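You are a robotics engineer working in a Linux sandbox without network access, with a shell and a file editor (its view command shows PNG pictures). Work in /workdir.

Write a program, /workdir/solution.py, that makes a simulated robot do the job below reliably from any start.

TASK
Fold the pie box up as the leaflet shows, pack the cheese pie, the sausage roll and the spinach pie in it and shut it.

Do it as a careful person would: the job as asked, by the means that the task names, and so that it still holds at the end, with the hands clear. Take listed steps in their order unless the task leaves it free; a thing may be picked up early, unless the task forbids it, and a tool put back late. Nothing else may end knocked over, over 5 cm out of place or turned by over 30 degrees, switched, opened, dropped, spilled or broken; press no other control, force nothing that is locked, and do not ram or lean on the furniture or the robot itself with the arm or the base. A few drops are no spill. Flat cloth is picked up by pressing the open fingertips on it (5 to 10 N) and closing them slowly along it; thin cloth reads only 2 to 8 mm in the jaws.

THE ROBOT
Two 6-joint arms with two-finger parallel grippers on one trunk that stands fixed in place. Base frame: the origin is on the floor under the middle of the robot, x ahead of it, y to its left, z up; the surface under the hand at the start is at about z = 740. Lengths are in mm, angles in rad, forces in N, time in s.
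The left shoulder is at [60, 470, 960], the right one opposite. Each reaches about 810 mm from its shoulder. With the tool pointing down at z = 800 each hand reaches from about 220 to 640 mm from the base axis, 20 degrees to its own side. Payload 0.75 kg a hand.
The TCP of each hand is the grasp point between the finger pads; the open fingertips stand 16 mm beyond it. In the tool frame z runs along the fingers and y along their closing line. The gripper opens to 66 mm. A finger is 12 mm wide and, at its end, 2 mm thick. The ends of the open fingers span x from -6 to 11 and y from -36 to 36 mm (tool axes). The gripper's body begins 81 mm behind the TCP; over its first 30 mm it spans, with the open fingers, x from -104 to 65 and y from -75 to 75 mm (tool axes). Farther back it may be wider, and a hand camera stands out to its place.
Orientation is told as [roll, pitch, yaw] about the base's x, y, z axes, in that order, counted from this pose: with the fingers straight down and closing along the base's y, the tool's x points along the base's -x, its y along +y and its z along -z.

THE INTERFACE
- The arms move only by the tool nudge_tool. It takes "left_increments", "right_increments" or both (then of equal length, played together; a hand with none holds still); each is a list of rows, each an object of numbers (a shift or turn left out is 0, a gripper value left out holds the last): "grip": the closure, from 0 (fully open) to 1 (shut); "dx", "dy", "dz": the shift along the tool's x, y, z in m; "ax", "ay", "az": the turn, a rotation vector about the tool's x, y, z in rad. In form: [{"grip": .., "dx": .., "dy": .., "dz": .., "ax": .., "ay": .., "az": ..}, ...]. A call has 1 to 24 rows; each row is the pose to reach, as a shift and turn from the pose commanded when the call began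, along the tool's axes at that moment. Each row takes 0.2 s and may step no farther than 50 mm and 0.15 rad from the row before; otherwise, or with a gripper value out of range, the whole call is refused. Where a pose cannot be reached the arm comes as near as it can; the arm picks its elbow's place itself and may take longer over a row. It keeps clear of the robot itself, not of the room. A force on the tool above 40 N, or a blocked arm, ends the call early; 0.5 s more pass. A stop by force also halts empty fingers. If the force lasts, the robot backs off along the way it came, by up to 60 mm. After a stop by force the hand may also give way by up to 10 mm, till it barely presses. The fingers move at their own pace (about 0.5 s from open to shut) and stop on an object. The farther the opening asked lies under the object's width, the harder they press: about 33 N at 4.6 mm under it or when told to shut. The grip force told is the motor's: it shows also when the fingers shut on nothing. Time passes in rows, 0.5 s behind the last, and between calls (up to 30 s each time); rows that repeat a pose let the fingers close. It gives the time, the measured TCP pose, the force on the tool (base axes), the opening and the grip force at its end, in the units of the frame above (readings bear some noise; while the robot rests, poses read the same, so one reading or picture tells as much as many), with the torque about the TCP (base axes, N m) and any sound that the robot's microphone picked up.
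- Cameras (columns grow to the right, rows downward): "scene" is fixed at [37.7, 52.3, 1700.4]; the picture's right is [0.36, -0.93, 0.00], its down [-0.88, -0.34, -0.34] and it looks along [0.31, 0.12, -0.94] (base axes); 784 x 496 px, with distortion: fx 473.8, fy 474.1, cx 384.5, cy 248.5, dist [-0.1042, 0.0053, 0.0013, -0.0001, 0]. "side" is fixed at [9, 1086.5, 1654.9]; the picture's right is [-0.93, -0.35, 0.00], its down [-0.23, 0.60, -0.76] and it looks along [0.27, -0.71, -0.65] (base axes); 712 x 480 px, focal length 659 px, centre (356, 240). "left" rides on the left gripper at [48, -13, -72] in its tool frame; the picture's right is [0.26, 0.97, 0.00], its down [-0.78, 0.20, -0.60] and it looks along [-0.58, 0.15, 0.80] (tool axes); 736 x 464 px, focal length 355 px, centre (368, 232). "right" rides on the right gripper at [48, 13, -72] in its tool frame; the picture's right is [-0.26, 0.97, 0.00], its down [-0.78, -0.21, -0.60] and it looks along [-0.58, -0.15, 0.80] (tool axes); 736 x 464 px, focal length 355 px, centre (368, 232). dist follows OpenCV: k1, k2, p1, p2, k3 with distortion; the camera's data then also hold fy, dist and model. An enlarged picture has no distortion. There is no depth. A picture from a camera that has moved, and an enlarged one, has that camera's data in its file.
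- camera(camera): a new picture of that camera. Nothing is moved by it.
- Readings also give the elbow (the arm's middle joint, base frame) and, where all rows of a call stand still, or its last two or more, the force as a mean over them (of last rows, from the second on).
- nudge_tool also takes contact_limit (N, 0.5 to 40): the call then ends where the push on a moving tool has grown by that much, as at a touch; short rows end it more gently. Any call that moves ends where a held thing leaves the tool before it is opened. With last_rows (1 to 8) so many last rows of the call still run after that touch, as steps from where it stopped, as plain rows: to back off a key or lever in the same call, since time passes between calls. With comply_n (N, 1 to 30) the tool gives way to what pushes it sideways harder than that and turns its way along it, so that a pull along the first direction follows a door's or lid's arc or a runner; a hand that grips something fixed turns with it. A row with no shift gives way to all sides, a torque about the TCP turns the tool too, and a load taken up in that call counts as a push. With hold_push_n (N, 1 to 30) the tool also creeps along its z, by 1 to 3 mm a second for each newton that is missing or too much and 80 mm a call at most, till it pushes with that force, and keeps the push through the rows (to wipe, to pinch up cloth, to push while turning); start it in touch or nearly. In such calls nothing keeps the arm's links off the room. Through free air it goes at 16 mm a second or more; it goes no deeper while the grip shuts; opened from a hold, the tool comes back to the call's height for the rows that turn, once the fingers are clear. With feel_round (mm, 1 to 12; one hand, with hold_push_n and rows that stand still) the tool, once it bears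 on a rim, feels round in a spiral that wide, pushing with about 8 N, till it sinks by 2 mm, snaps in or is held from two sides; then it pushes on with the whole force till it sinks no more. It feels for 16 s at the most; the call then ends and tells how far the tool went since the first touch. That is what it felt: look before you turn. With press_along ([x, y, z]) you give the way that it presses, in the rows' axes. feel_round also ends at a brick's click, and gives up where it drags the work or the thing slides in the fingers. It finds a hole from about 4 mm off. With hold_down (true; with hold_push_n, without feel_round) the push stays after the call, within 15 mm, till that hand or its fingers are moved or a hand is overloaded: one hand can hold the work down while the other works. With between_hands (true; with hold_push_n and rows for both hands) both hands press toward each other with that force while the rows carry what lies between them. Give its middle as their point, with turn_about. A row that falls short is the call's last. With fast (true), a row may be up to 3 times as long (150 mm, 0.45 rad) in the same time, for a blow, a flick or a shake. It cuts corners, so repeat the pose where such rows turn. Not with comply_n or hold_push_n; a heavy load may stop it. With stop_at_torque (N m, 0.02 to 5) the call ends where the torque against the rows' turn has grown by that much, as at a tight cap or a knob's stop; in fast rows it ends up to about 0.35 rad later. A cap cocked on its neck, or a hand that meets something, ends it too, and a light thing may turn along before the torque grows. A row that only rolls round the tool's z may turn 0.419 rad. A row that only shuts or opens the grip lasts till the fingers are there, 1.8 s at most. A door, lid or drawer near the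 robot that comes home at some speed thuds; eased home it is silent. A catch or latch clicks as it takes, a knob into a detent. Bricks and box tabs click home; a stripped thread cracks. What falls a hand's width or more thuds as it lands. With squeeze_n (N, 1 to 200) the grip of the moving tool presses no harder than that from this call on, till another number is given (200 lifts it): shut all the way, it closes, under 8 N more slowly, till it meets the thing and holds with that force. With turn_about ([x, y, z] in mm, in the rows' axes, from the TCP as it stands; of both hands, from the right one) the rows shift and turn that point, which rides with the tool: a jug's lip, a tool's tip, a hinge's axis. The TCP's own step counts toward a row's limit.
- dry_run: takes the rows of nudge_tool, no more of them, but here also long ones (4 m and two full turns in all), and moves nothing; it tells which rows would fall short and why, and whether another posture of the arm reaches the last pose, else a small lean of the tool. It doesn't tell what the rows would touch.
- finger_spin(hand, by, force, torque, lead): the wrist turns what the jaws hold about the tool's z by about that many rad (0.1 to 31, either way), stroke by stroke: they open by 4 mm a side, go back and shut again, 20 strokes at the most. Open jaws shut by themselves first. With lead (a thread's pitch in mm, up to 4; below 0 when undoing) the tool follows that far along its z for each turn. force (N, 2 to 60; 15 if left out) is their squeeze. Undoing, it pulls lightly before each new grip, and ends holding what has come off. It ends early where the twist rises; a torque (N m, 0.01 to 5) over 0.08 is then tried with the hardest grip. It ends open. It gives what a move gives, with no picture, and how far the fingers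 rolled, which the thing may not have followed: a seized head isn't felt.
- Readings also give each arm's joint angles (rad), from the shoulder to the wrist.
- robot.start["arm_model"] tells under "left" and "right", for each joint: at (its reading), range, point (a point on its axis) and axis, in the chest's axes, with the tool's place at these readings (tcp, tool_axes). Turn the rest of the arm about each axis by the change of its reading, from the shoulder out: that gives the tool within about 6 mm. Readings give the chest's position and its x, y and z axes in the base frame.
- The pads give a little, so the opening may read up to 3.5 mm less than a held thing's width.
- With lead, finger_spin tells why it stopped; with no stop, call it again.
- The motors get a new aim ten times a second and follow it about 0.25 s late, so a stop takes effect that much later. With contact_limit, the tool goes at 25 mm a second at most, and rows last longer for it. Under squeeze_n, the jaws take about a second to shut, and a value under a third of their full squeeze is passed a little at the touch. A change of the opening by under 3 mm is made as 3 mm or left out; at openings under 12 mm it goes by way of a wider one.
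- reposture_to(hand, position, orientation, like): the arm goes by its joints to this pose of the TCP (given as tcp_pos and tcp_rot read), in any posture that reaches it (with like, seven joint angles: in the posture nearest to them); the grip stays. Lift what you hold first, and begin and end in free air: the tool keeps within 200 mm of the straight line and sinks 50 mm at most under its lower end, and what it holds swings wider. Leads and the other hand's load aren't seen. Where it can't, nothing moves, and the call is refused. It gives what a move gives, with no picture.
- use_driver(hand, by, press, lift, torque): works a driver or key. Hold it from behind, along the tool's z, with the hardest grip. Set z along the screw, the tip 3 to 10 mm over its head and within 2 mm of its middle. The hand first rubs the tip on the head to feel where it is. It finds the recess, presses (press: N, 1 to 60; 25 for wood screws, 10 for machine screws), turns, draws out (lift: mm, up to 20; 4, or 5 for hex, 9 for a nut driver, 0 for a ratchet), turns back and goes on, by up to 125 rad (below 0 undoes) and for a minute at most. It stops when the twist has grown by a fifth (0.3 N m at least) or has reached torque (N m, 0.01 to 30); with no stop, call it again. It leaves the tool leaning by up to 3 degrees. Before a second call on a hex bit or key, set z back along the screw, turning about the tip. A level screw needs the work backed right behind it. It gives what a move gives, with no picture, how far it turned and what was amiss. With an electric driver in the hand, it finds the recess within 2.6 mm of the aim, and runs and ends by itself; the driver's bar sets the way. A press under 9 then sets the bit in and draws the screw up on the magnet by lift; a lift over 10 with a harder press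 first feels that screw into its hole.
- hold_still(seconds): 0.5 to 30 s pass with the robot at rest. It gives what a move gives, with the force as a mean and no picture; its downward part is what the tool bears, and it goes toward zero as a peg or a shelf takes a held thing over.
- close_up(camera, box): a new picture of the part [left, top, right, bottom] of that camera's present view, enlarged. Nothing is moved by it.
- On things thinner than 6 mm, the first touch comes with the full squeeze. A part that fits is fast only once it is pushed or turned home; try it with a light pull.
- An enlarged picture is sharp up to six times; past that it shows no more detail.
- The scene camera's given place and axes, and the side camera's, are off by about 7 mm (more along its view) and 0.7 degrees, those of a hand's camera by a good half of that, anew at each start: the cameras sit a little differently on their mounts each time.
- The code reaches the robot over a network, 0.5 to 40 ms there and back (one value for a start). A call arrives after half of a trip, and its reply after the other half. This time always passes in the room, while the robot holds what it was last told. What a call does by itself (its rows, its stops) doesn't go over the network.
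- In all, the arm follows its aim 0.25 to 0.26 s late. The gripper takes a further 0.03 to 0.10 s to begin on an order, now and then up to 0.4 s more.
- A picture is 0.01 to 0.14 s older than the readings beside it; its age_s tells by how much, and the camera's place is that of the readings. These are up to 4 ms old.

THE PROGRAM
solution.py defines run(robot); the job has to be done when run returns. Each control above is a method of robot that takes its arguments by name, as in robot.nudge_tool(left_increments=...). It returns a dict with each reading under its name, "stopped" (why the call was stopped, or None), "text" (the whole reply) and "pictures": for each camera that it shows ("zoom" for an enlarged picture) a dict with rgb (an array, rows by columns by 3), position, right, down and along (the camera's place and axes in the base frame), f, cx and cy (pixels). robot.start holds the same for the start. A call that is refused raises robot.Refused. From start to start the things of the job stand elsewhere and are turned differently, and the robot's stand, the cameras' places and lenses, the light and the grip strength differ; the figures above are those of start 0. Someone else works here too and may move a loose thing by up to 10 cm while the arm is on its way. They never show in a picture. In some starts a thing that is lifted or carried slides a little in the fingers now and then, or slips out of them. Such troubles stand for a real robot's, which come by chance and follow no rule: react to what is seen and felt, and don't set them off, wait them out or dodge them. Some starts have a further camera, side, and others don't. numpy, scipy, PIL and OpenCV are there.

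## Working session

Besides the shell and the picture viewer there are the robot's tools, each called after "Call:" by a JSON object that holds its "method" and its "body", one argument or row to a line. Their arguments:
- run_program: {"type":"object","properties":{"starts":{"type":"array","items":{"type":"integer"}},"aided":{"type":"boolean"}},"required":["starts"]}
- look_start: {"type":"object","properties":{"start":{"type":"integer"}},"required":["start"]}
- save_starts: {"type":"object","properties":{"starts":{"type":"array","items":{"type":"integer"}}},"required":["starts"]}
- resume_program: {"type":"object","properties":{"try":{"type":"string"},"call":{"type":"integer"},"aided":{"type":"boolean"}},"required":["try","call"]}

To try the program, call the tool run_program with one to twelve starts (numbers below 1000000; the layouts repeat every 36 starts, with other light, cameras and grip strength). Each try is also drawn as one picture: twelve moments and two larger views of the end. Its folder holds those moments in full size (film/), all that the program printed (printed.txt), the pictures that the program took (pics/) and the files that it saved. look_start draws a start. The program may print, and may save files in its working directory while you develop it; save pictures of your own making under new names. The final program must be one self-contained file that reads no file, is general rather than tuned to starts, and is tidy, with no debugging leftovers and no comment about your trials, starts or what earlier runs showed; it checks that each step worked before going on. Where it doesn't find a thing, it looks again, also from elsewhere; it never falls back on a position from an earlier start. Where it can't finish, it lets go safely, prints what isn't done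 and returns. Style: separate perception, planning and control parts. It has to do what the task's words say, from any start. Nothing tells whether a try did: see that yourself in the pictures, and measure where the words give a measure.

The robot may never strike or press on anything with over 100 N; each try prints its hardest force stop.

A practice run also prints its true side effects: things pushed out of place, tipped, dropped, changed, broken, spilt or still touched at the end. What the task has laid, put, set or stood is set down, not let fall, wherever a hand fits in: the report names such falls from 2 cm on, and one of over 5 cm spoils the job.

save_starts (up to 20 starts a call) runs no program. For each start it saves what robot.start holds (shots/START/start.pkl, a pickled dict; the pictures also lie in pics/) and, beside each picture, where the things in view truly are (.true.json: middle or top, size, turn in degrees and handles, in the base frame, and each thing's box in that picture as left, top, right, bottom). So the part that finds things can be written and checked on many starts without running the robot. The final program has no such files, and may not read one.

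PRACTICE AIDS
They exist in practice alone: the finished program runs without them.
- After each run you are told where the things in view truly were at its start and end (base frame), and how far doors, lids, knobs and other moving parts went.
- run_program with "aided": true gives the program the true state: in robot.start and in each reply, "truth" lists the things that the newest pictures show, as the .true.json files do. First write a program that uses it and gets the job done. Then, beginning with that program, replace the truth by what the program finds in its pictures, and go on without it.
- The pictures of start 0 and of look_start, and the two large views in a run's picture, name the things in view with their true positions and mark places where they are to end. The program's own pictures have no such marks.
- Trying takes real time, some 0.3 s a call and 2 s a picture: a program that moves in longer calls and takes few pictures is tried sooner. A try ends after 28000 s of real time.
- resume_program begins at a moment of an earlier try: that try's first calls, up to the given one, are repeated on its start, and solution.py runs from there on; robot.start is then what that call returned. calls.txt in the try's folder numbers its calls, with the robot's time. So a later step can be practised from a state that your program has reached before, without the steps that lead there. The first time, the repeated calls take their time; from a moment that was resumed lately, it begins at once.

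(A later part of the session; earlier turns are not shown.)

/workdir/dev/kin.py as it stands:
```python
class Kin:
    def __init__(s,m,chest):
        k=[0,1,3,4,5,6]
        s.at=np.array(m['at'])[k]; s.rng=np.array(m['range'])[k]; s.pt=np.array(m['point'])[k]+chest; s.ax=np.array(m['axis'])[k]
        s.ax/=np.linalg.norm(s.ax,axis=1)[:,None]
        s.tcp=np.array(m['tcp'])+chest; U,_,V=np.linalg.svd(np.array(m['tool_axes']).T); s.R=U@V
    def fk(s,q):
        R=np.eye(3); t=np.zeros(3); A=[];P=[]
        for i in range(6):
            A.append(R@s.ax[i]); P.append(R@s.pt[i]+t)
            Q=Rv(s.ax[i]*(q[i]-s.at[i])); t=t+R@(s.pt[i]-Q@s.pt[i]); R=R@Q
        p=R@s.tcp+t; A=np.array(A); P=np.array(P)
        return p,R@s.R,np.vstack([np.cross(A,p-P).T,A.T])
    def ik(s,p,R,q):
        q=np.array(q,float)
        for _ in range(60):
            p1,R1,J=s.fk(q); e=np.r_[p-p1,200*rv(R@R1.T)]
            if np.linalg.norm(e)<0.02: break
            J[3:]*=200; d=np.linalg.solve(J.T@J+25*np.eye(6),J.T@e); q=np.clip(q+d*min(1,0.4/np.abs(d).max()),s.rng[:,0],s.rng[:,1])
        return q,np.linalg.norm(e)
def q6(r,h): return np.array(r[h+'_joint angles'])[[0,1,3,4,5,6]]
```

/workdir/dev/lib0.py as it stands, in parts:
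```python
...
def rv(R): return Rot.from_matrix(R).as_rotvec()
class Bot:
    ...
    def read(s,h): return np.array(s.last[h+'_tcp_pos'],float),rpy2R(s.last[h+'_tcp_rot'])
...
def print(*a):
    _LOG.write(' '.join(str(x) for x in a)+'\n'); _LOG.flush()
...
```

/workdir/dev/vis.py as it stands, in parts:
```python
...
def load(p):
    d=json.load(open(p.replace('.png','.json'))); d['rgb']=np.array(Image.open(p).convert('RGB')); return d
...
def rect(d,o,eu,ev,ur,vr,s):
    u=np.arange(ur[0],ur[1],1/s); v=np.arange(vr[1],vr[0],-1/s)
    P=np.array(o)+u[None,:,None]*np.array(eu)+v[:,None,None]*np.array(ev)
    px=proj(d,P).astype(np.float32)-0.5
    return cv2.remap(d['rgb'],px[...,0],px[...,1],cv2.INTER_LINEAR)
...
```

```bash
cd /workdir
python3 - <<'E'
import json,glob,numpy as np,cv2,pickle
im=np.full((4*330,5*400,3),255,np.uint8)
out=[(0,-122.7),(88.5,-122.7),(143,-105),(143,-60),(222,-54),(222,54),(143,60),(143,105),(85,124),(138,172),(138,212),(80,234),(78,294),(0,294)]
out=out+[(-u,v) for u,v in out[::-1]]
names=set()
for s in range(20):
    T={}
    for f in glob.glob(f'shots/{s}/pics/*.true.json'):
        J=json.load(open(f)); J=J if isinstance(J,list) else J.get('things',J)
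        for t in J: T[t['name']]=t
    names|=set(T)
    ox,oy=(s%5)*400,(s//5)*330
    px=lambda P:np.array([[ox+(650-y)*0.34,oy+(900-x)*0.34] for x,y in P],np.int32)
    def poly(t,pts,c):
        a=np.radians(t['yaw']); M=np.array([[np.cos(a),-np.sin(a)],[np.sin(a),np.cos(a)]]); P=np.array(pts)@M.T+t['centre'][:2]
        cv2.polylines(im,[px(P)],True,c,1); return P
    poly(T['pie box'],out,(0,80,160))
    t=T['pastry tray']; P=poly(t,np.array([[-1,-1],[1,-1],[1,1],[-1,1]])*[70,140],(0,0,0))
    cv2.polylines(im,[px([(182,650),(182,-500)])],False,(0,0,0),2)
    for y in(470,-470):
        c=px([(60,y)])[0]; sub=im[oy:oy+330,ox:ox+400]; cv2.circle(sub,(int(c[0]-ox),int(c[1]-oy)),int(600*.34),(0,160,0),1)
    for n,t in T.items():
        if 'leaf' in n or 'sheet' in n or 'instr' in n: print(t)
    cv2.putText(im,str(s),(ox+5,oy+20),0,0.6,(0,0,255),2)
    print(s,T['pie box']['centre'][:2],T['pie box']['yaw'],'tray',T['pastry tray']['centre'][:2],T['pastry tray']['yaw'],'top',P[np.argmax(P[:,1])].round())
print([n for n in names if not n.startswith('pie box')])
cv2.imwrite('pics/m.png',im)
E
```

```text
0 [322.0, 276.0] -76.0 tray [388.0, -57.0] -78.0 top [510.  41.]
1 [371.0, 172.0] -96.0 tray [455.0, -255.0] 54.0 top [ 383. -116.]
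2 [310.0, 160.0] -111.0 tray [382.0, -193.0] -175.0 top [440. -47.]
3 [343.0, 175.0] -70.0 tray [381.0, -159.0] -163.0 top [407.  -5.]
4 [361.0, 217.0] -76.0 tray [408.0, -161.0] -85.0 top [541. -79.]
5 [319.0, 163.0] -57.0 tray [363.0, -197.0] -124.0 top [286. -61.]
6 [361.0, 111.0] -65.0 tray [455.0, -234.0] 106.0 top [ 570. -128.]Traceback (most recent call last):
  File "<stdin>", line 18, in <module>
KeyError: 'pastry tray'
```

View /workdir/pics/m.png

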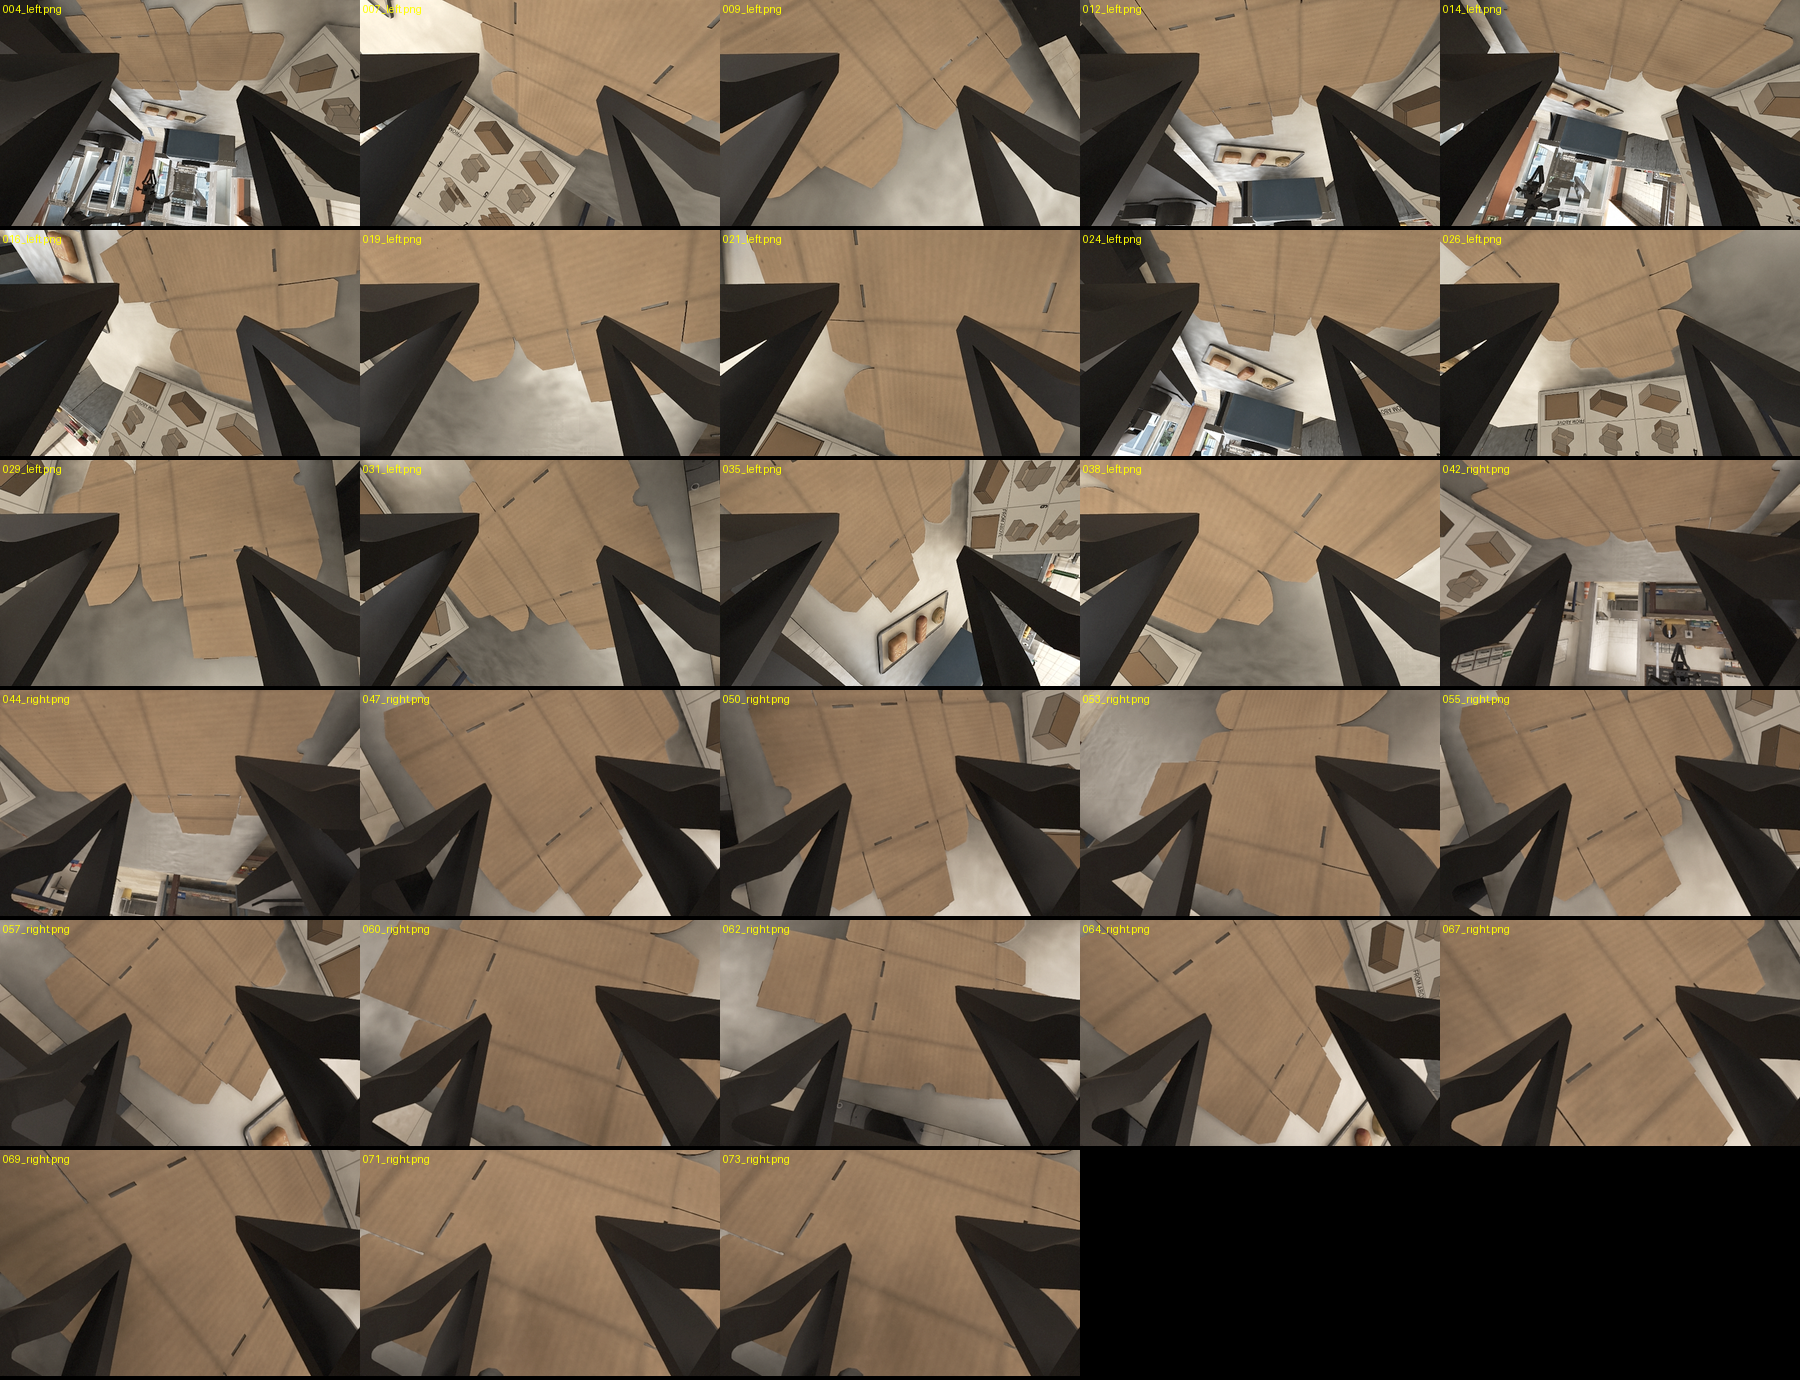

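```bash
cd /workdir; python3 - <<'E'
import json,glob,numpy as np,cv2,sys
sys.path.insert(0,'dev')
from vis import *
S=0.3
im=np.full((4*240,5*370,3),255,np.uint8)
for s in range(20):
    T={}
    for f in glob.glob(f'shots/{s}/pics/*.true.json'):
        J=json.load(open(f)); J=J if isinstance(J,list) else J.get('things',J)
        for t in J: T[t['name']]=t
    d=load(glob.glob(f'shots/{s}/pics/*scene.png')[0])
    a=rect(d,[0,0,740],[0,-1,0],[1,0,0],(-720,480),(110,890),S)[...,::-1].copy()
    a=(255*(a/255)**0.7).astype(np.uint8)
    px=lambda P:np.array([[(720-y)*S,(890-x)*S] for x,y in P],np.int32)
    t=T.get('pastry tray') or T.get('sausage roll')
    if t:
        an=np.radians(t['yaw']); M=np.array([[np.cos(an),-np.sin(an)],[np.sin(an),np.cos(an)]]); P=np.array([[-1,-1],[1,-1],[1,1],[-1,1]])*[70,140]@M.T+t['centre'][:2]
        cv2.polylines(a,[px(P)],True,(0,255,255),1)
        print(s,T['pie box']['centre'][:2],T['pie box']['yaw'],'tray',t['centre'][:2],t['yaw'],'top',P[np.argmax(P[:,1])].round())
    for y in(470,-470):
        c=px([(60,y)])[0]; cv2.circle(a,(int(c[0]),int(c[1])),int(600*S),(0,200,0),1)
    cv2.putText(a,str(s),(5,20),0,0.6,(0,0,255),2)
    ox,oy=(s%5)*370,(s//5)*240
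    im[oy:oy+a.shape[0],ox:ox+a.shape[1]]=a
cv2.imwrite('pics/m.png',im)
E
```

```text
0 [322.0, 276.0] -76.0 tray [388.0, -57.0] -78.0 top [510.  41.]
1 [371.0, 172.0] -96.0 tray [455.0, -255.0] 54.0 top [ 383. -116.]
2 [310.0, 160.0] -111.0 tray [382.0, -193.0] -175.0 top [440. -47.]
3 [343.0, 175.0] -70.0 tray [381.0, -159.0] -163.0 top [407.  -5.]
4 [361.0, 217.0] -76.0 tray [408.0, -161.0] -85.0 top [541. -79.]
5 [319.0, 163.0] -57.0 tray [363.0, -197.0] -124.0 top [286. -61.]
6 [361.0, 111.0] -65.0 tray [455.0, -234.0] 106.0 top [ 570. -128.]
7 [301.0, 275.0] -129.0 tray [408.0, -107.0] 88.0 top [271. -32.]
8 [362.0, 20.0] -126.0 tray [514.0, -311.0] 78.0 top [ 392. -213.]
9 [384.0, 315.0] -69.0 tray [452.0, -59.0] -29.0 top [459.  97.]
10 [351.0, 91.0] -82.0 tray [388.0, -267.0] -109.0 top [ 278. -155.]
11 [345.0, 310.0] -81.0 tray [450.0, -110.0] -70.0 top [558.   4.]
12 [372.0, 92.0] -66.0 tray [422.0, -263.0] -169.0 top [ 464. -112.]
13 [361.0, 277.0] -72.0 tray [354.0, -155.0] 161.0 top [333.   0.]
14 [307.0, 180.0] -98.0 tray [459.0, -136.0] -114.0 top [360. -15.]
15 [361.0, 146.0] -85.0 tray [409.0, -246.0] 73.0 top [ 296. -138.]
16 [308.0, 130.0] -88.0 tray [363.0, -268.0] -101.0 top [ 239. -173.]
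17 [318.0, 54.0] -116.0 tray [355.0, -257.0] -105.0 top [ 238. -153.]
18 [402.0, 286.0] -104.0 tray [447.0, -64.0] -70.0 top [555.  50.]
19 [295.0, 202.0] -95.0 tray [443.0, -72.0] -75.0 top [560.  32.]
```

View /workdir/pics/m.png

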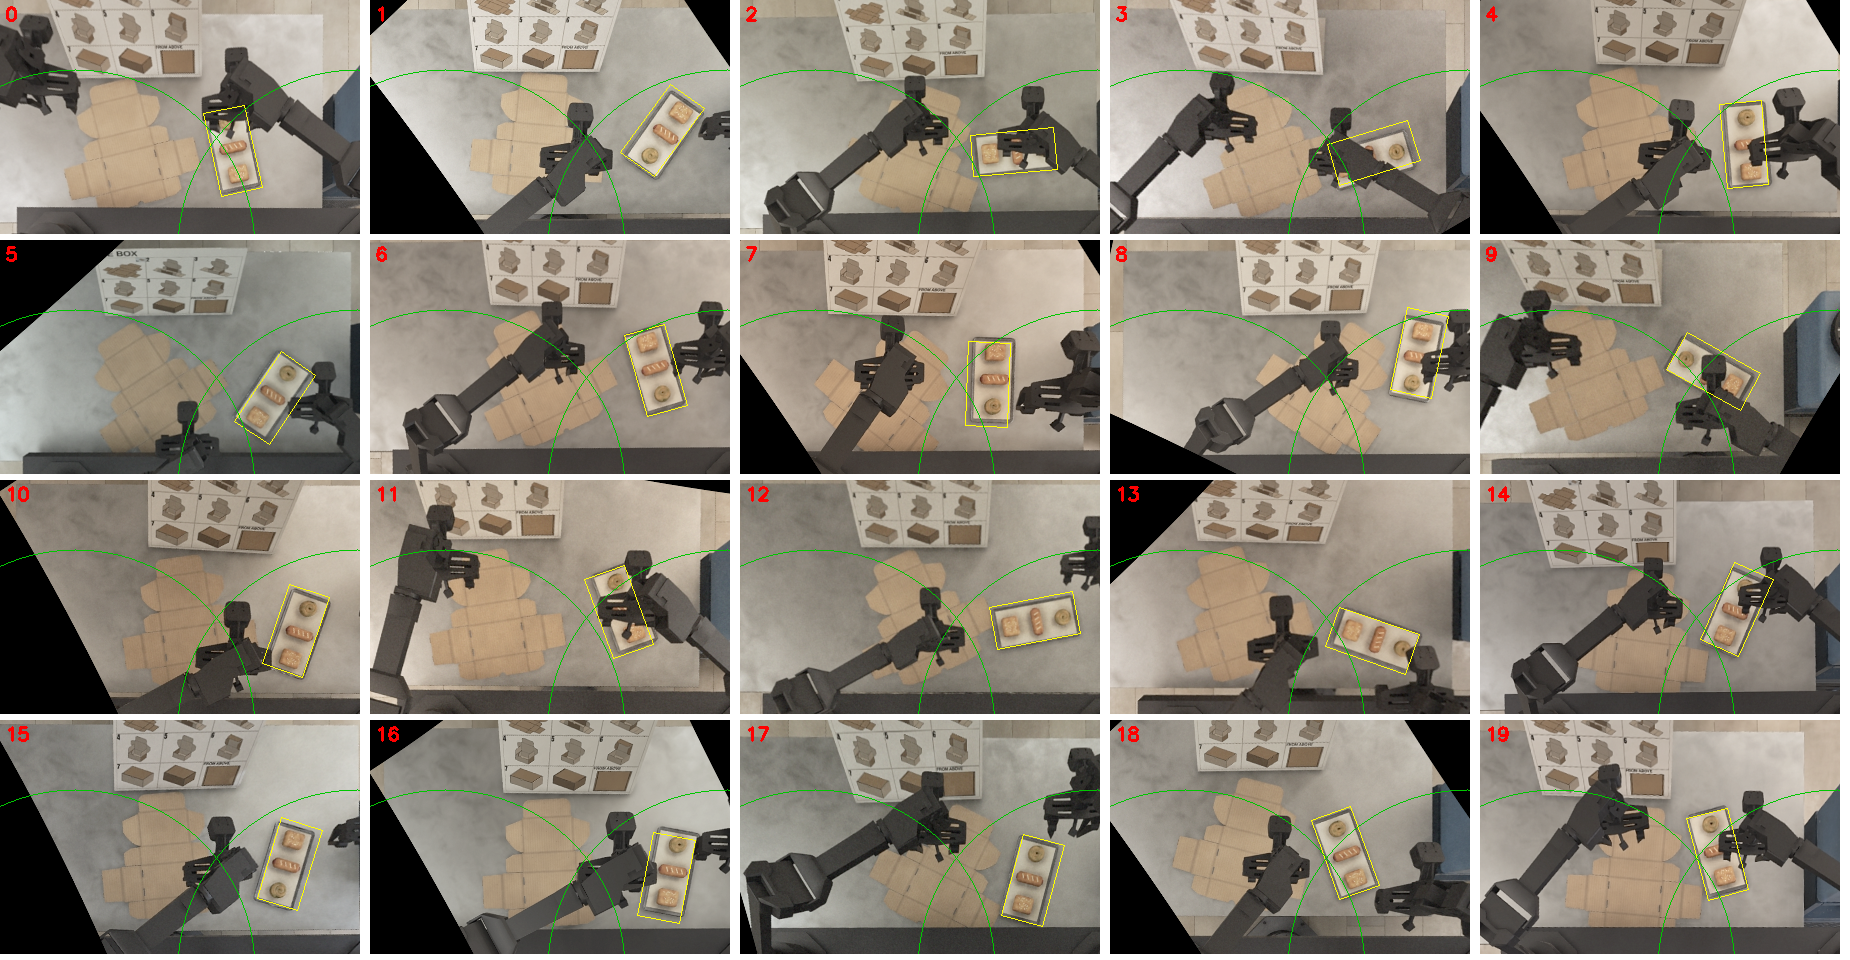

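```bash
cd /workdir; cat > dev/cal1.py <<'E'
import pickle,numpy as np,cv2
from scipy.spatial.transform import Rotation as Rot
from scipy.optimize import least_squares
from scipy.ndimage import map_coordinates as mc
Rv=lambda v:Rot.from_rotvec(v).as_matrix()
half=[(0,-111.5),(5.3,-112.9),(8.7,-116.2),(11,-122.7),(88.5,-122.7),(89.5,-120.8),(118,-119),(143,-105),(143,-64.7),(139,-60),(155.5,-59.4),(155.6,-56.3),(222.3,-53.3),(222.5,-43),(224,-41),(224,-21),(222.5,-19),(222.5,19),(224,21),(224,41),(222.5,43),(222.3,53.3),(155.6,56.3),(155.5,59.4),(139,60),(143,64.8),(143,105),(118,119),(89.5,121),(88,123),(83.5,123.3),(83.7,124.5),(91.7,125.8),(101.3,130),(111.7,137.6),(120,146.3),(128,156.3),(138.1,172),(138.1,212.4),(83.5,232),(83,236.8),(78.7,237),(78.7,273),(76.4,282.5),(71,289.2),(65,293.5),(56.5,295),(0,295)]
O=np.array(half+[(-u,v) for u,v in half[::-1]],float)
def samp(O,step=4):
    P=[];N=[]
    for a,b in zip(O,np.roll(O,-1,0)):
        L=np.linalg.norm(b-a)
        if L<4: continue
        n=max(1,int(L/step)); t=(b-a)/L
        for k in range(n): P.append(a+(b-a)*(k+.5)/n); N.append([t[1],-t[0]])
    return np.array(P),np.array(N)
P,N=samp(O)
for su in(1,-1):
    for sv in(1,-1):
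        S=np.array([(84.6,18.7),(88.1,18.7),(88.1,43.2),(84.6,43.2)])*[su,sv]
        if su*sv>0: S=S[::-1]
        p,n=samp(S,3); P=np.vstack([P,p]); N=np.vstack([N,n])
NO=len(samp(O)[0])
def fit(d,W,B):
    im=cv2.GaussianBlur(d['rgb'].astype(np.float32),(0,0),0.8); s=im.sum(2)+3
    ch=(im[...,0]-im[...,2])/s; dark=cv2.dilate((s<200).astype(np.uint8),np.ones((5,5),np.uint8)); dark=cv2.morphologyEx(dark,cv2.MORPH_OPEN,np.ones((13,13),np.uint8))
    R0=np.array([d['right'],d['down'],d['along']]); U,_,V=np.linalg.svd(R0); R0=U@V; t0=np.array(d['position'])
    X=W+np.c_[P,np.full(len(P),1.5)]@B.T; X2=X+np.c_[N,np.zeros(len(N))]@B.T
    T=np.c_[-N[:,1],N[:,0],np.zeros(len(N))]@B.T
    def pr(x,X):
        q=(X-t0-x[:3])@(R0@Rv(x[3:]/200).T).T; return q[:,:2]/np.maximum(q[:,2:],1)*d['f']+[d['cx'],d['cy']]-0.5
    x=np.zeros(6); H,Wd=ch.shape
    for rng in(45,35,25,18,12,8,5,4,3,3):
        p=pr(x,X); t=pr(x,X+T)-p; t/=np.linalg.norm(t,axis=1)[:,None]+1e-9; n=np.c_[t[:,1],-t[:,0]]; n*=np.sign(((pr(x,X2)-p)*n).sum(1))[:,None]
        k=np.arange(-rng-2,rng+2.1,0.5); q=p[:,None]+k[None,:,None]*n[:,None]
        pro=mc(ch,[q[...,1],q[...,0]],order=1,cval=np.nan); dk=mc(dark,[q[...,1],q[...,0]],order=0,cval=1)
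        g=pro[:,:-4]-pro[:,4:]; g[~np.isfinite(g)|(dk[:,:-4]+dk[:,4:]>0)]=0
        g=g*np.exp(-0.5*(k[2:-2]/rng)**2)
        j=g.argmax(1); ok=(g.max(1)>0.02)&(j>0)&(j<g.shape[1]-1)&(dk[:,dk.shape[1]//2]==0)
        if rng>12: ok[NO:]=False
        jj=np.clip(j,1,g.shape[1]-2); i=np.arange(len(j)); a,b,c=g[i,jj-1],g[i,jj],g[i,jj+1]
        off=k[2:-2][jj]+0.25*(a-c)/np.minimum(a-2*b+c,-1e-9); tg=p+off[:,None]*n
        f=lambda x:np.r_[((pr(x,X[ok])-tg[ok])*n[ok]).sum(1),x/15*max(1,rng/6)*0.3]
        r=least_squares(f,x,loss='cauchy',f_scale=max(0.5,rng/6)); x=r.x
    res=r.fun[:-6]; C=np.linalg.inv(r.jac.T@r.jac)*0.25
    return t0+x[:3],(R0@Rv(x[3:]/200).T).T,R0.T,ok.sum(),np.median(np.abs(res)),C,pr(x,X)
if __name__=='__main__':
    st,D=pickle.load(open('runs/015_start10/D.pkl','rb')); out=[]; ims=[]
    for tag,r,p in D[1:29]:
        d=p[tag]; b=[t for t in r['truth'] if t['name']=='pie box'][0]
        c,Rc,Rc0,n,med,C,px=fit(d,np.array([*b['centre'][:2],740]),Rv([0,0,np.radians(b['yaw'])]))
        dR=Rc@Rc0.T; tcp=np.array(r[tag+'_tcp_pos']); tt=c+dR@(tcp-d['position'])
        print(tag,n,'%.2f'%med,'sd%.1f'%np.sqrt(np.trace(C[:3,:3])),'tcp err',(tt-tcp).round(1),'rot',np.degrees(Rot.from_matrix(dR).as_rotvec()).round(1),'q',np.round(r[tag+'_joint angles'],2)[[0,1,3,4,5,6]])
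        out.append((tag,r,tt,dR,C,d['position'],c))
        im=d['rgb'].copy()
        for q in px: cv2.circle(im,(int(np.clip(q[0],-9,999)),int(np.clip(q[1],-9,999))),2,(255,0,0),-1)
        ims.append(cv2.resize(im,(245,155),interpolation=cv2.INTER_AREA))
    pickle.dump((st['arm_model'],out),open('dev/cal1.pkl','wb'))
    cv2.imwrite('pics/m.png',np.vstack([np.hstack(ims[i*7:i*7+7]) for i in range(4)])[...,::-1])
E
python3 dev/cal1.py
```

```text
left 357 0.18 sd0.5 tcp err [ 3.7 -9.4  1.6] rot [-2.4 -2.9  0.2] q [-0.02  0.38  1.49  0.54  1.5  -1.96]
left 199 0.17 sd0.4 tcp err [ 3.9 -1.9  1.7] rot [-3.3  0.2 -1.1] q [ 0.99  0.27  2.01 -0.43  0.39  1.44]
left 146 0.17 sd0.9 tcp err [-0.6 -2.6 -6.6] rot [-3.3 -2.5  0.5] q [0.34 1.03 0.69 0.65 1.86 1.22]
left 242 0.19 sd0.9 tcp err [  3.1 -12.2   0.2] rot [-3.1 -1.2 -0.4] q [ 0.52  0.25  1.79  0.26  1.   -1.49]
left 257 0.15 sd0.6 tcp err [ 8.3 -8.5  3.6] rot [-1.8 -2.2  1. ] q [ 0.3   0.17  2.02  0.76  0.93 -1.64]
left 249 0.19 sd0.5 tcp err [10.4 -7.2  2.4] rot [-2.8 -1.8  0.9] q [ 0.57  0.17  1.96  0.63  0.9  -0.29]
left 134 0.27 sd0.7 tcp err [ 2.1  0.4 -3.6] rot [-3.3 -0.  -0.4] q [ 0.77  0.56  1.49 -0.03  1.04  1.93]
left 151 0.27 sd0.3 tcp err [ 6.3 -6.6 -2.6] rot [-3.9 -1.  -0. ] q [0.75 0.63 1.41 0.34 1.11 0.42]
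left 178 0.18 sd1.0 tcp err [  3.5 -13.4   0.5] rot [-3.5 -1.2 -0.3] q [ 0.52  0.41  1.54  0.38  1.24 -1.28]
left 231 0.20 sd0.6 tcp err [  2.8 -10.7  -1.6] rot [-3.4  0.3 -1. ] q [ 0.89  0.16  1.82 -0.14  1.06  0.41]
left 201 0.34 sd0.6 tcp err [ 9.2  6.2 -6.5] rot [-0.4 -2.3  2.1] q [0.36 0.06 2.33 1.3  0.73 0.56]
left 251 0.36 sd0.5 tcp err [ 1.1 -2.  -0.4] rot [-2.9  0.8 -1. ] q [ 1.12  0.27  1.76 -0.22  0.8   2.09]
left 220 0.15 sd1.2 tcp err [-8.4 -8.9 -8.2] rot [-0.6  2.9 -1.3] q [ 1.38  0.16  2.05 -1.01  1.   -0.09]
left 138 0.30 sd0.4 tcp err [ 4.8 -2.3 -2.7] rot [-3.7 -0.3 -0.7] q [ 0.75  0.5   1.6  -0.    1.02  1.2 ]
right 216 0.21 sd0.8 tcp err [-0.6 -1.9  2.7] rot [ 0.3 -0.6 -0.9] q [ 0.84  0.45  1.69  0.64  0.48 -1.28]
right 198 0.15 sd0.8 tcp err [ 2.3 -0.7  5.2] rot [ 0.8 -0.3 -0.2] q [ 1.01  0.69  1.2   0.05  0.98 -0.86]
right 229 0.27 sd0.3 tcp err [-8.1  5.7  7. ] rot [0.8 0.1 0.4] q [ 1.25  0.55  1.62 -0.93  0.43 -2.59]
right 204 0.32 sd0.4 tcp err [-8.4  5.9  7.4] rot [0.8 0.1 0.3] q [ 1.2   0.52  1.68 -0.83  0.3  -3.04]
right 201 0.33 sd0.5 tcp err [-7.2  4.3  5.4] rot [-0.1  1.3  0.7] q [ 1.26  0.55  1.81 -1.8   0.59 -0.8 ]
right 254 0.32 sd0.4 tcp err [-7.7  5.2  7.9] rot [ 0.7 -0.3  0.2] q [ 1.1   0.42  1.75 -0.63  0.22 -3.06]
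right 244 0.17 sd0.4 tcp err [-5.4  6.8  7.4] rot [ 1.1 -0.1  0.1] q [ 1.43  0.72  1.18 -0.8   1.01 -2.57]
right 191 0.30 sd0.3 tcp err [-7.   5.5  6.3] rot [0.9 0.2 0.6] q [ 1.31  0.73  1.44 -1.08  0.66 -1.75]
right 206 0.26 sd0.5 tcp err [-3.6  8.2  8. ] rot [ 0.7 -0.4 -0.1] q [ 1.46  1.21  0.36 -0.79  1.42 -2.26]
right 220 0.24 sd0.4 tcp err [-7.8  7.4  5.3] rot [ 0.9 -0.   0.4] q [ 1.43  0.87  1.17 -1.04  0.99 -2.52]
right 97 0.22 sd1.0 tcp err [-10.2   1.7   5.6] rot [0.  1.6 0.4] q [ 1.05  0.64  1.8  -2.35  0.23 -1.22]
right 64 0.17 sd1.9 tcp err [-15.1   4.8   7. ] rot [1.1 0.2 0.8] q [ 1.35  0.88  1.36 -1.31  0.62 -2.22]
right 53 0.17 sd0.9 tcp err [-9.4  6.1  4.7] rot [0.6 0.3 0.8] q [ 1.33  0.87  1.46 -1.46  0.65 -1.42]
right 51 0.16 sd0.9 tcp err [-9.   5.7  5. ] rot [0.8 0.4 0.7] q [ 1.33  0.86  1.46 -1.46  0.65 -1.42]
```

View /workdir/pics/m.png

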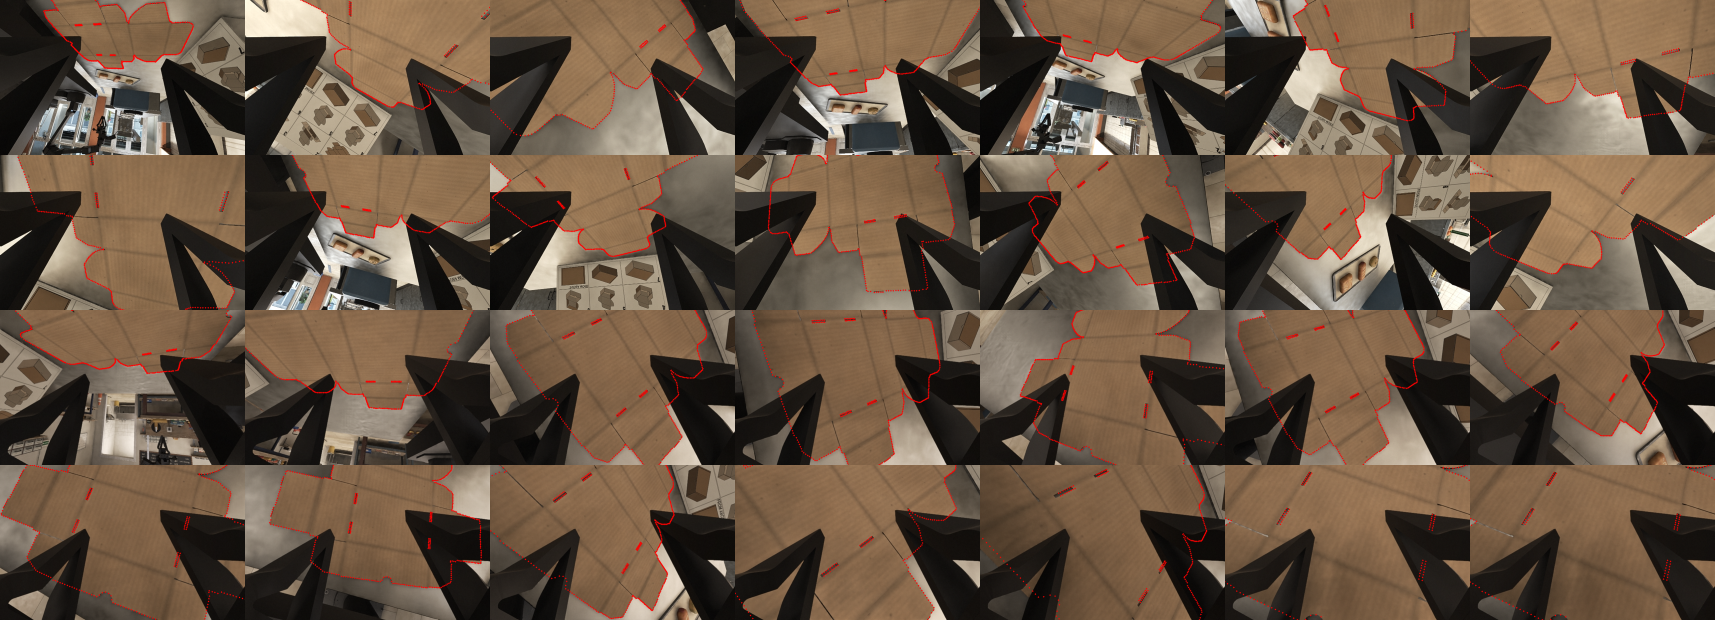

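```bash
cd /workdir; cat > dev/cal2.py <<'E'
import pickle,numpy as np
from scipy.spatial.transform import Rotation as Rot
Rv=lambda v:Rot.from_rotvec(v).as_matrix(); rv=lambda R:Rot.from_matrix(R).as_rotvec()
exec(open('dev/kin.py').read())
np.set_printoptions(precision=2,suppress=True,linewidth=170)
am,out=pickle.load(open('dev/cal1.pkl','rb'))
def skew(v): return np.array([[0,-v[2],v[1]],[v[2],0,-v[0]],[-v[1],v[0],0]])
def chain(K,q):
    R=np.eye(3); t=np.zeros(3); A=[];P=[]
    for i in range(6):
        A.append(R@K.ax[i]); P.append(R@K.pt[i]+t)
        Q=Rv(K.ax[i]*(q[i]-K.at[i])); t=t+R@(K.pt[i]-Q@K.pt[i]); R=R@Q
    return np.array(A),np.array(P),R@K.tcp+t,R@K.R
for h in('left','right'):
    K=Kin(am[h],np.array([0,0,960.])); O=[o for o in out if o[0]==h]
    print(h,K.pt,K.ax)
    for name in('off','off+sag','off+base','off+sag+base','off+gain','off+sag+sign','off+len'):
        As=[];bs=[];Cs=[]
        for _,r,tt,dR,C,c0,c in O:
            q=q6(r,h); A,P,p,R=chain(K,q)
            J=np.vstack([np.cross(A,c0-P).T,200*A.T])
            M=np.zeros((6,6)); M[:3,:3]=R; M[3:,3:]=R
            wr=P[4]; ms=[(0.8,(P[1]+P[2])/2),(0.7,P[2]+(wr-P[2])*.6),(0.9,wr+(p-wr)*.45-R[:,0]*12)]
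            tau=np.array([sum(A[i]@np.cross(x-P[i],[0,0,-9.8*m])/1000 for k,(m,x) in enumerate(ms) if k>=(0,0,1,2,2,2)[i]) for i in range(6)])
            cols=[J*np.radians(1.5),M*[3,3,3,1.5,1.5,1.5]]
            if 'sag' in name: cols.append((J*tau*np.radians([0,.3,.5,2,2,2]))[:,1:5])
            if 'sign' in name: cols.append((J*np.tanh(tau/0.05)*np.radians(1))[:,3:])
            if 'gain' in name: cols.append(J*q*0.02)
            if 'len' in name: cols.append(np.vstack([np.array([P[2]-P[1],wr-P[2]]).T*0.01,np.zeros((3,2))]))
            B=np.zeros((6,3)); B[0,0]=B[1,1]=.5; B[:3,2]=np.cross([0,0,1],c0-[351,91,740])*np.radians(.3); B[5,2]=200*np.radians(.3); cols.append(B)
            if 'base' in name: cols.append(np.vstack([np.c_[np.eye(3)*3,-skew(c0-P[0])*0.01],np.c_[np.zeros((3,3)),np.eye(3)*2]]))
            As.append(np.hstack(cols)); bs.append(np.r_[c-c0,200*rv(dR)]); 
            T=np.eye(6); T[:3,3:]=-skew(p-c0)/200; Cs.append(T)
        def solve(idx):
            A=np.vstack([As[i] for i in idx]); b=np.concatenate([bs[i] for i in idx])
            return np.linalg.solve(A.T@A+np.eye(A.shape[1])*0.7**2,A.T@b)
        n=len(O); x=solve(range(n))
        loo=np.array([Cs[i]@(bs[i]-As[i]@solve([j for j in range(n) if j!=i])) for i in range(n)])
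        print(name,'loo rms tcp',np.sqrt((loo[:,:3]**2).mean(0)),'deg',np.degrees(np.sqrt((loo[:,3:]**2).mean(0))/200),'\n    off',x[:6]*1.5,'mount',x[6:9]*3,'rest',x[12:])
E
python3 dev/cal2.py
```

```text
left [[  60.   470.   912. ]
 [  60.   470.   960. ]
 [ 148.   305.  1202.1]
 [ 241.2  130.3 1229.6]
 [ 287.9   42.9 1243.3]
 [ 286.6   45.1 1138.6]] [[ 0.    0.   -1.  ]
 [ 0.88  0.47  0.  ]
 [ 0.88  0.47  0.  ]
 [-0.47  0.87 -0.14]
 [ 0.88  0.47 -0.  ]
 [ 0.01 -0.02  1.  ]]
off loo rms tcp [1.87 1.17 1.43] deg [0.44 0.27 0.25] 
    off [-0.17 -0.18  0.13  2.41 -2.3  -1.97] mount [-6.31  2.    4.05] rest [-3.91  4.89  0.65]
off+sag loo rms tcp [1.83 1.65 1.38] deg [0.38 0.39 0.26] 
    off [-0.21 -0.84  0.89  2.52 -2.31 -2.05] mount [-6.27  2.06  4.25] rest [ 0.28 -0.36  0.23 -0.31 -3.28  4.08  0.62]
off+base loo rms tcp [1.56 1.15 0.58] deg [0.32 0.26 0.18] 
    off [-0.15 -0.08 -0.39  2.15 -2.14 -1.82] mount [-6.8   1.75  5.18] rest [-0.25  0.21  0.35 -1.49  1.29  0.13 -0.36  0.71  0.04]
off+sag+base loo rms tcp [1.62 1.18 0.57] deg [0.33 0.31 0.2 ] 
    off [-0.15 -0.03  0.54  2.2  -2.14 -1.82] mount [-6.8   1.71  5.71] rest [ 0.06 -0.54  0.14  0.08 -0.24  0.22  0.3  -1.44  1.32  0.26 -0.53  0.44  0.04]
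off+gain loo rms tcp [1.93 1.44 1.26] deg [0.35 0.41 0.29] 
    off [-0.33 -0.53  0.67  2.48 -2.38 -2.02] mount [-6.31  2.08  4.7 ] rest [ 0.16  0.25 -0.15 -0.14  0.07  0.07 -2.87  3.57  0.53]
off+sag+sign loo rms tcp [1.87 1.66 1.41] deg [0.38 0.4  0.26] 
    off [-0.21 -0.83  1.01  2.48 -2.31 -2.04] mount [-6.3   1.99  4.28] rest [ 0.27 -0.43 -0.06 -0.59  0.17  0.12 -0.03 -3.32  4.13  0.61]
off+len loo rms tcp [1.64 1.19 1.45] deg [0.38 0.28 0.21] 
    off [-0.2   0.51 -0.68  2.4  -2.26 -1.83] mount [-6.16  1.51  1.06] rest [-1.37 -1.48 -0.87  1.1   0.12]
right [[  60.  -470.   911.9]
 [  60.  -470.   960. ]
 [ 139.5 -445.3 1254.3]
 [ 324.6 -387.8 1205.1]
 [ 417.2 -359.1 1180.5]
 [ 415.1 -359.7 1075.8]] [[ 0.    0.    1.  ]
 [-0.3   0.96  0.  ]
 [-0.3   0.96  0.  ]
 [ 0.93  0.29 -0.25]
 [-0.3   0.96  0.  ]
 [-0.02 -0.01 -1.  ]]
off loo rms tcp [1.99 1.14 0.96] deg [0.26 0.29 0.2 ] 
    off [ 0.41 -0.13  0.13 -0.61 -1.04  0.88] mount [ 3.74 -0.86 -5.  ] rest [ 0.37  0.89 -0.45]
off+sag loo rms tcp [1.98 1.14 1.06] deg [0.26 0.29 0.19] 
    off [ 0.4  -0.39  0.04 -0.56 -1.03  0.85] mount [ 3.71 -0.92 -4.99] rest [ 0.11  0.05 -0.11  0.09  0.31  0.78 -0.51]
off+base loo rms tcp [1.93 1.26 1.03] deg [0.27 0.31 0.21] 
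    off [ 0.23 -0.01 -0.08 -0.76 -1.06  0.76] mount [ 3.3  -1.02 -4.02] rest [-0.1  -0.   -0.53 -0.57 -0.01  1.   -0.17  0.55  0.06]
off+sag+base loo rms tcp [1.91 1.26 1.04] deg [0.28 0.34 0.21] 
    off [ 0.25 -0.73 -0.18 -0.84 -1.06  0.86] mount [ 3.21 -0.95 -4.43] rest [ 0.15  0.11 -0.18 -0.13 -0.08  0.01 -0.48 -0.49  0.07  0.84 -0.6   0.88  0.06]
off+gain loo rms tcp [2.01 1.09 1.09] deg [0.25 0.3  0.24] 
    off [ 0.63  0.2   0.7  -0.71 -1.12  0.86] mount [ 3.69 -0.82 -5.93] rest [-0.18 -0.3  -0.36 -0.04 -0.05 -0.02  0.52  1.2  -0.54]
off+sag+sign loo rms tcp [1.99 1.19 1.04] deg [0.24 0.32 0.22] 
    off [ 0.4  -0.43  0.03 -0.52 -1.04  0.76] mount [ 3.72 -0.92 -4.97] rest [ 0.12  0.06 -0.28  0.    0.07  0.05  0.16  0.31  0.8  -0.55]
off+len loo rms tcp [1.99 1.24 1.09] deg [0.26 0.3  0.19] 
    off [ 0.42 -0.1   0.17 -0.65 -1.06  0.94] mount [ 3.64 -0.85 -4.73] rest [ 0.24 -0.13  0.19  0.52 -0.4 ]
```

```bash
cd /workdir
mkdir -p src; cat > src/a_geo.py <<'E'
import cv2
import numpy as np
from scipy.ndimage import map_coordinates
from scipy.optimize import least_squares
from scipy.spatial.transform import Rotation

rad, deg = np.radians, np.degrees

TABLE = 740.0
UP = np.array([0.0, 0.0, 1.0])
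HANDS = ("left", "right")
FINGERS_DOWN = np.diag([-1.0, 1.0, -1.0])


def vec(*values):
    return np.array(values, float)


def norm(v):
    return float(np.linalg.norm(v))


def unit(v):
    return np.asarray(v, float) / norm(v)


def cross_matrix(v):
    return np.array([[0.0, -v[2], v[1]], [v[2], 0.0, -v[0]], [-v[1], v[0], 0.0]])


def turn(v):
    """The rotation matrix of a rotation vector."""
    return cv2.Rodrigues(np.asarray(v, float))[0]


def turn_vector(R):
    return Rotation.from_matrix(R).as_rotvec()


def nearest_rotation(M):
    U, _, V = np.linalg.svd(M)
    return U @ V


def wrap(angle):
    return (angle + np.pi) % (2 * np.pi) - np.pi


class Pose:
    """A rigid frame: rotation R and place p."""

    def __init__(self, p=(0, 0, 0), R=None):
        self.p = np.array(p, float)
        self.R = np.eye(3) if R is None else R

    def __call__(self, points):
        return np.asarray(points, float) @ self.R.T + self.p

    def __matmul__(self, other):
        return Pose(self(other.p), self.R @ other.R)

    def __add__(self, shift):
        return Pose(self.p + shift, self.R)

    def inverse(self):
        return Pose(-self.R.T @ self.p, self.R.T)

    def toward(self, other, share):
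        w = turn_vector(other.R @ self.R.T)
        return Pose(self.p + share * (other.p - self.p), turn(share * w) @ self.R)

    def gap(self, other):
        return norm(other.p - self.p), norm(turn_vector(other.R @ self.R.T))


def small_pose(x):
    return Pose(x[:3], turn(x[3:]))


def on_table(x, y, yaw):
    return Pose((x, y, TABLE), turn((0, 0, yaw)))

E
cat > src/c_arm.py <<'E'

JOINTS = [0, 1, 3, 4, 5, 6]


class Arm:
    """Kinematics of one arm. Joint angles are readings, poses are where the tool truly is."""

    def __init__(self, name, start):
        model = start["arm_model"][name]
        chest = Pose(start["chest position"], nearest_rotation(np.array(start["chest axes"]).T))
        self.name = name
        self.zero = np.array(model["at"])[JOINTS]
        self.limits = np.array(model["range"])[JOINTS]
        self.points = chest(np.array(model["point"])[JOINTS])
        self.axes = np.array([chest.R @ unit(a) for a in np.array(model["axis"])[JOINTS]])
        self.tool = chest @ Pose(model["tcp"], nearest_rotation(np.array(model["tool_axes"]).T))
        self.shoulder = self.points[1]
        self.side = np.sign(self.shoulder[1])
        self.offsets = np.zeros(6)
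        self.stand = Pose()
        self.mount = Pose()
        self.q = self.zero.copy()

    def chain(self, q):
        """The nominal tool pose with the joints' axes and points."""
        R, t = np.eye(3), np.zeros(3)
        axes, points = np.empty((6, 3)), np.empty((6, 3))
        for i in range(6):
            axes[i], points[i] = R @ self.axes[i], R @ self.points[i] + t
            R = R @ turn(self.axes[i] * (q[i] - self.zero[i]))
            t = points[i] - R @ self.points[i]
        return Pose(t, R) @ self.tool, axes, points

    def nominal(self, q):
        return self.chain(q)[0]

    def pose(self, q=None):
        return self.stand @ self.nominal((self.q if q is None else q) + self.offsets)

    def solve(self, pose, seed=None):
        """Joint readings that bring the tool to the pose, or None."""
        goal = self.stand.inverse() @ pose
        q = (self.q if seed is None else seed) + self.offsets
        low, high = self.limits.T + self.offsets
        for _ in range(40):
            now, axes, points = self.chain(q)
            error = np.r_[goal.p - now.p, 200 * turn_vector(goal.R @ now.R.T)]
            if norm(error) < 0.05:
                return q - self.offsets
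            J = np.vstack([np.cross(axes, now.p - points).T, 200 * axes.T])
            step = np.linalg.solve(J.T @ J + 9 * np.eye(6), J.T @ error)
            q = np.clip(q + step * min(1.0, 0.4 / np.abs(step).max()), low, high)
        return None

    def posture(self, pose):
        """Joint readings for the pose with the elbow up and the wrist not flipped, or None."""
        wrist = pose.p - 200 * pose.R[:, 2] - self.shoulder
        if norm(wrist) > 606:
            return None
        q = vec(np.arctan2(wrist[1], wrist[0]) * self.axes[0, 2], 0.3, 1.5, 0, 1.2, 0)
        now = self.nominal(q)
        tilted = turn(np.cross(now.R[:, 2], pose.R[:, 2])) @ now.R
        roll = turn_vector(tilted.T @ pose.R)[2] * np.sign(self.axes[5] @ self.tool.R[:, 2])
        for guess in (roll, roll - np.sign(roll) * 2 * np.pi):
            q[5] = np.clip(guess, -2.8, 2.8)
            found = self.solve(pose, q)
            if found is not None and found[4] > 0:
                return found
        return None

    def ease(self, q):
        """How far, in rad, the posture is from joint limits and singular postures."""
        if q is None:
            return -1.0
        low, high = self.limits.T
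        return min((q - low).min(), (high - q).min(), q[4] - 0.1, q[2] - 0.3)

E
python3 - <<'E'
import pickle,numpy as np,time
exec(open('/workdir/src/a_geo.py').read()); exec(open('/workdir/src/c_arm.py').read())
st=pickle.load(open('/workdir/shots/1/start.pkl','rb'))
for h in HANDS:
    a=Arm(h,st); print(a.limits.T, a.axes[5]@a.tool.R[:,2])
    for q3 in(0,.1,.2,.3,.4,.6): 
        p,ax,pt=a.chain(vec(0,1,q3,0,1,0)); print(q3,round(norm(pt[4]-pt[1]),1),end='; ')
    t=time.time()
    for yaw in(0,1,2,3,-1,-2,-3): print(np.round(a.posture(Pose((350,a.side*150,800),turn((0,0,yaw))@FINGERS_DOWN)),2) if a.posture(Pose((350,a.side*150,800),turn((0,0,yaw))@FINGERS_DOWN)) is not None else None)
    print((time.time()-t)/14)
E
```

```text
[[-3.05433 -1.81514  0.03491 -3.05433 -1.8326  -3.05433]
 [ 3.05433  1.22173  3.10669  3.05433  2.19911  3.05433]] -0.9999996592764154
0 603.0; 0.1 605.2; 0.2 605.9; 0.3 605.0; 0.4 602.7; 0.6 593.5; [0.83 0.52 1.74 0.   0.88 0.83]
[0.83 0.52 1.74 0.   0.88 1.83]
[0.83 0.52 1.74 0.   0.88 2.83]
[ 0.83  0.52  1.74 -0.    0.88 -2.45]
[ 0.83  0.52  1.74 -0.    0.88 -0.17]
[ 0.83  0.52  1.74 -0.    0.88 -1.17]
[ 0.83  0.52  1.74 -0.    0.88 -2.17]
0.0010950735637119838
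[[-3.05433 -1.81514  0.03491 -3.05433 -1.8326  -3.05433]
 [ 3.05433  1.22173  3.10669  3.05433  2.19911  3.05433]] 0.9999997409915361
0 603.0; 0.1 605.2; 0.2 605.9; 0.3 605.1; 0.4 602.7; 0.6 593.6; [0.83 0.52 1.74 0.   0.88 0.83]
[ 0.83  0.52  1.74 -0.    0.88 -0.17]
[ 0.83  0.52  1.74 -0.    0.88 -1.17]
[ 0.83  0.52  1.74 -0.    0.88 -2.17]
[0.83 0.52 1.74 0.   0.88 1.83]
[0.83 0.52 1.74 0.   0.88 2.83]
[ 0.83  0.52  1.74 -0.    0.88 -2.45]
0.0010687623705182756
```

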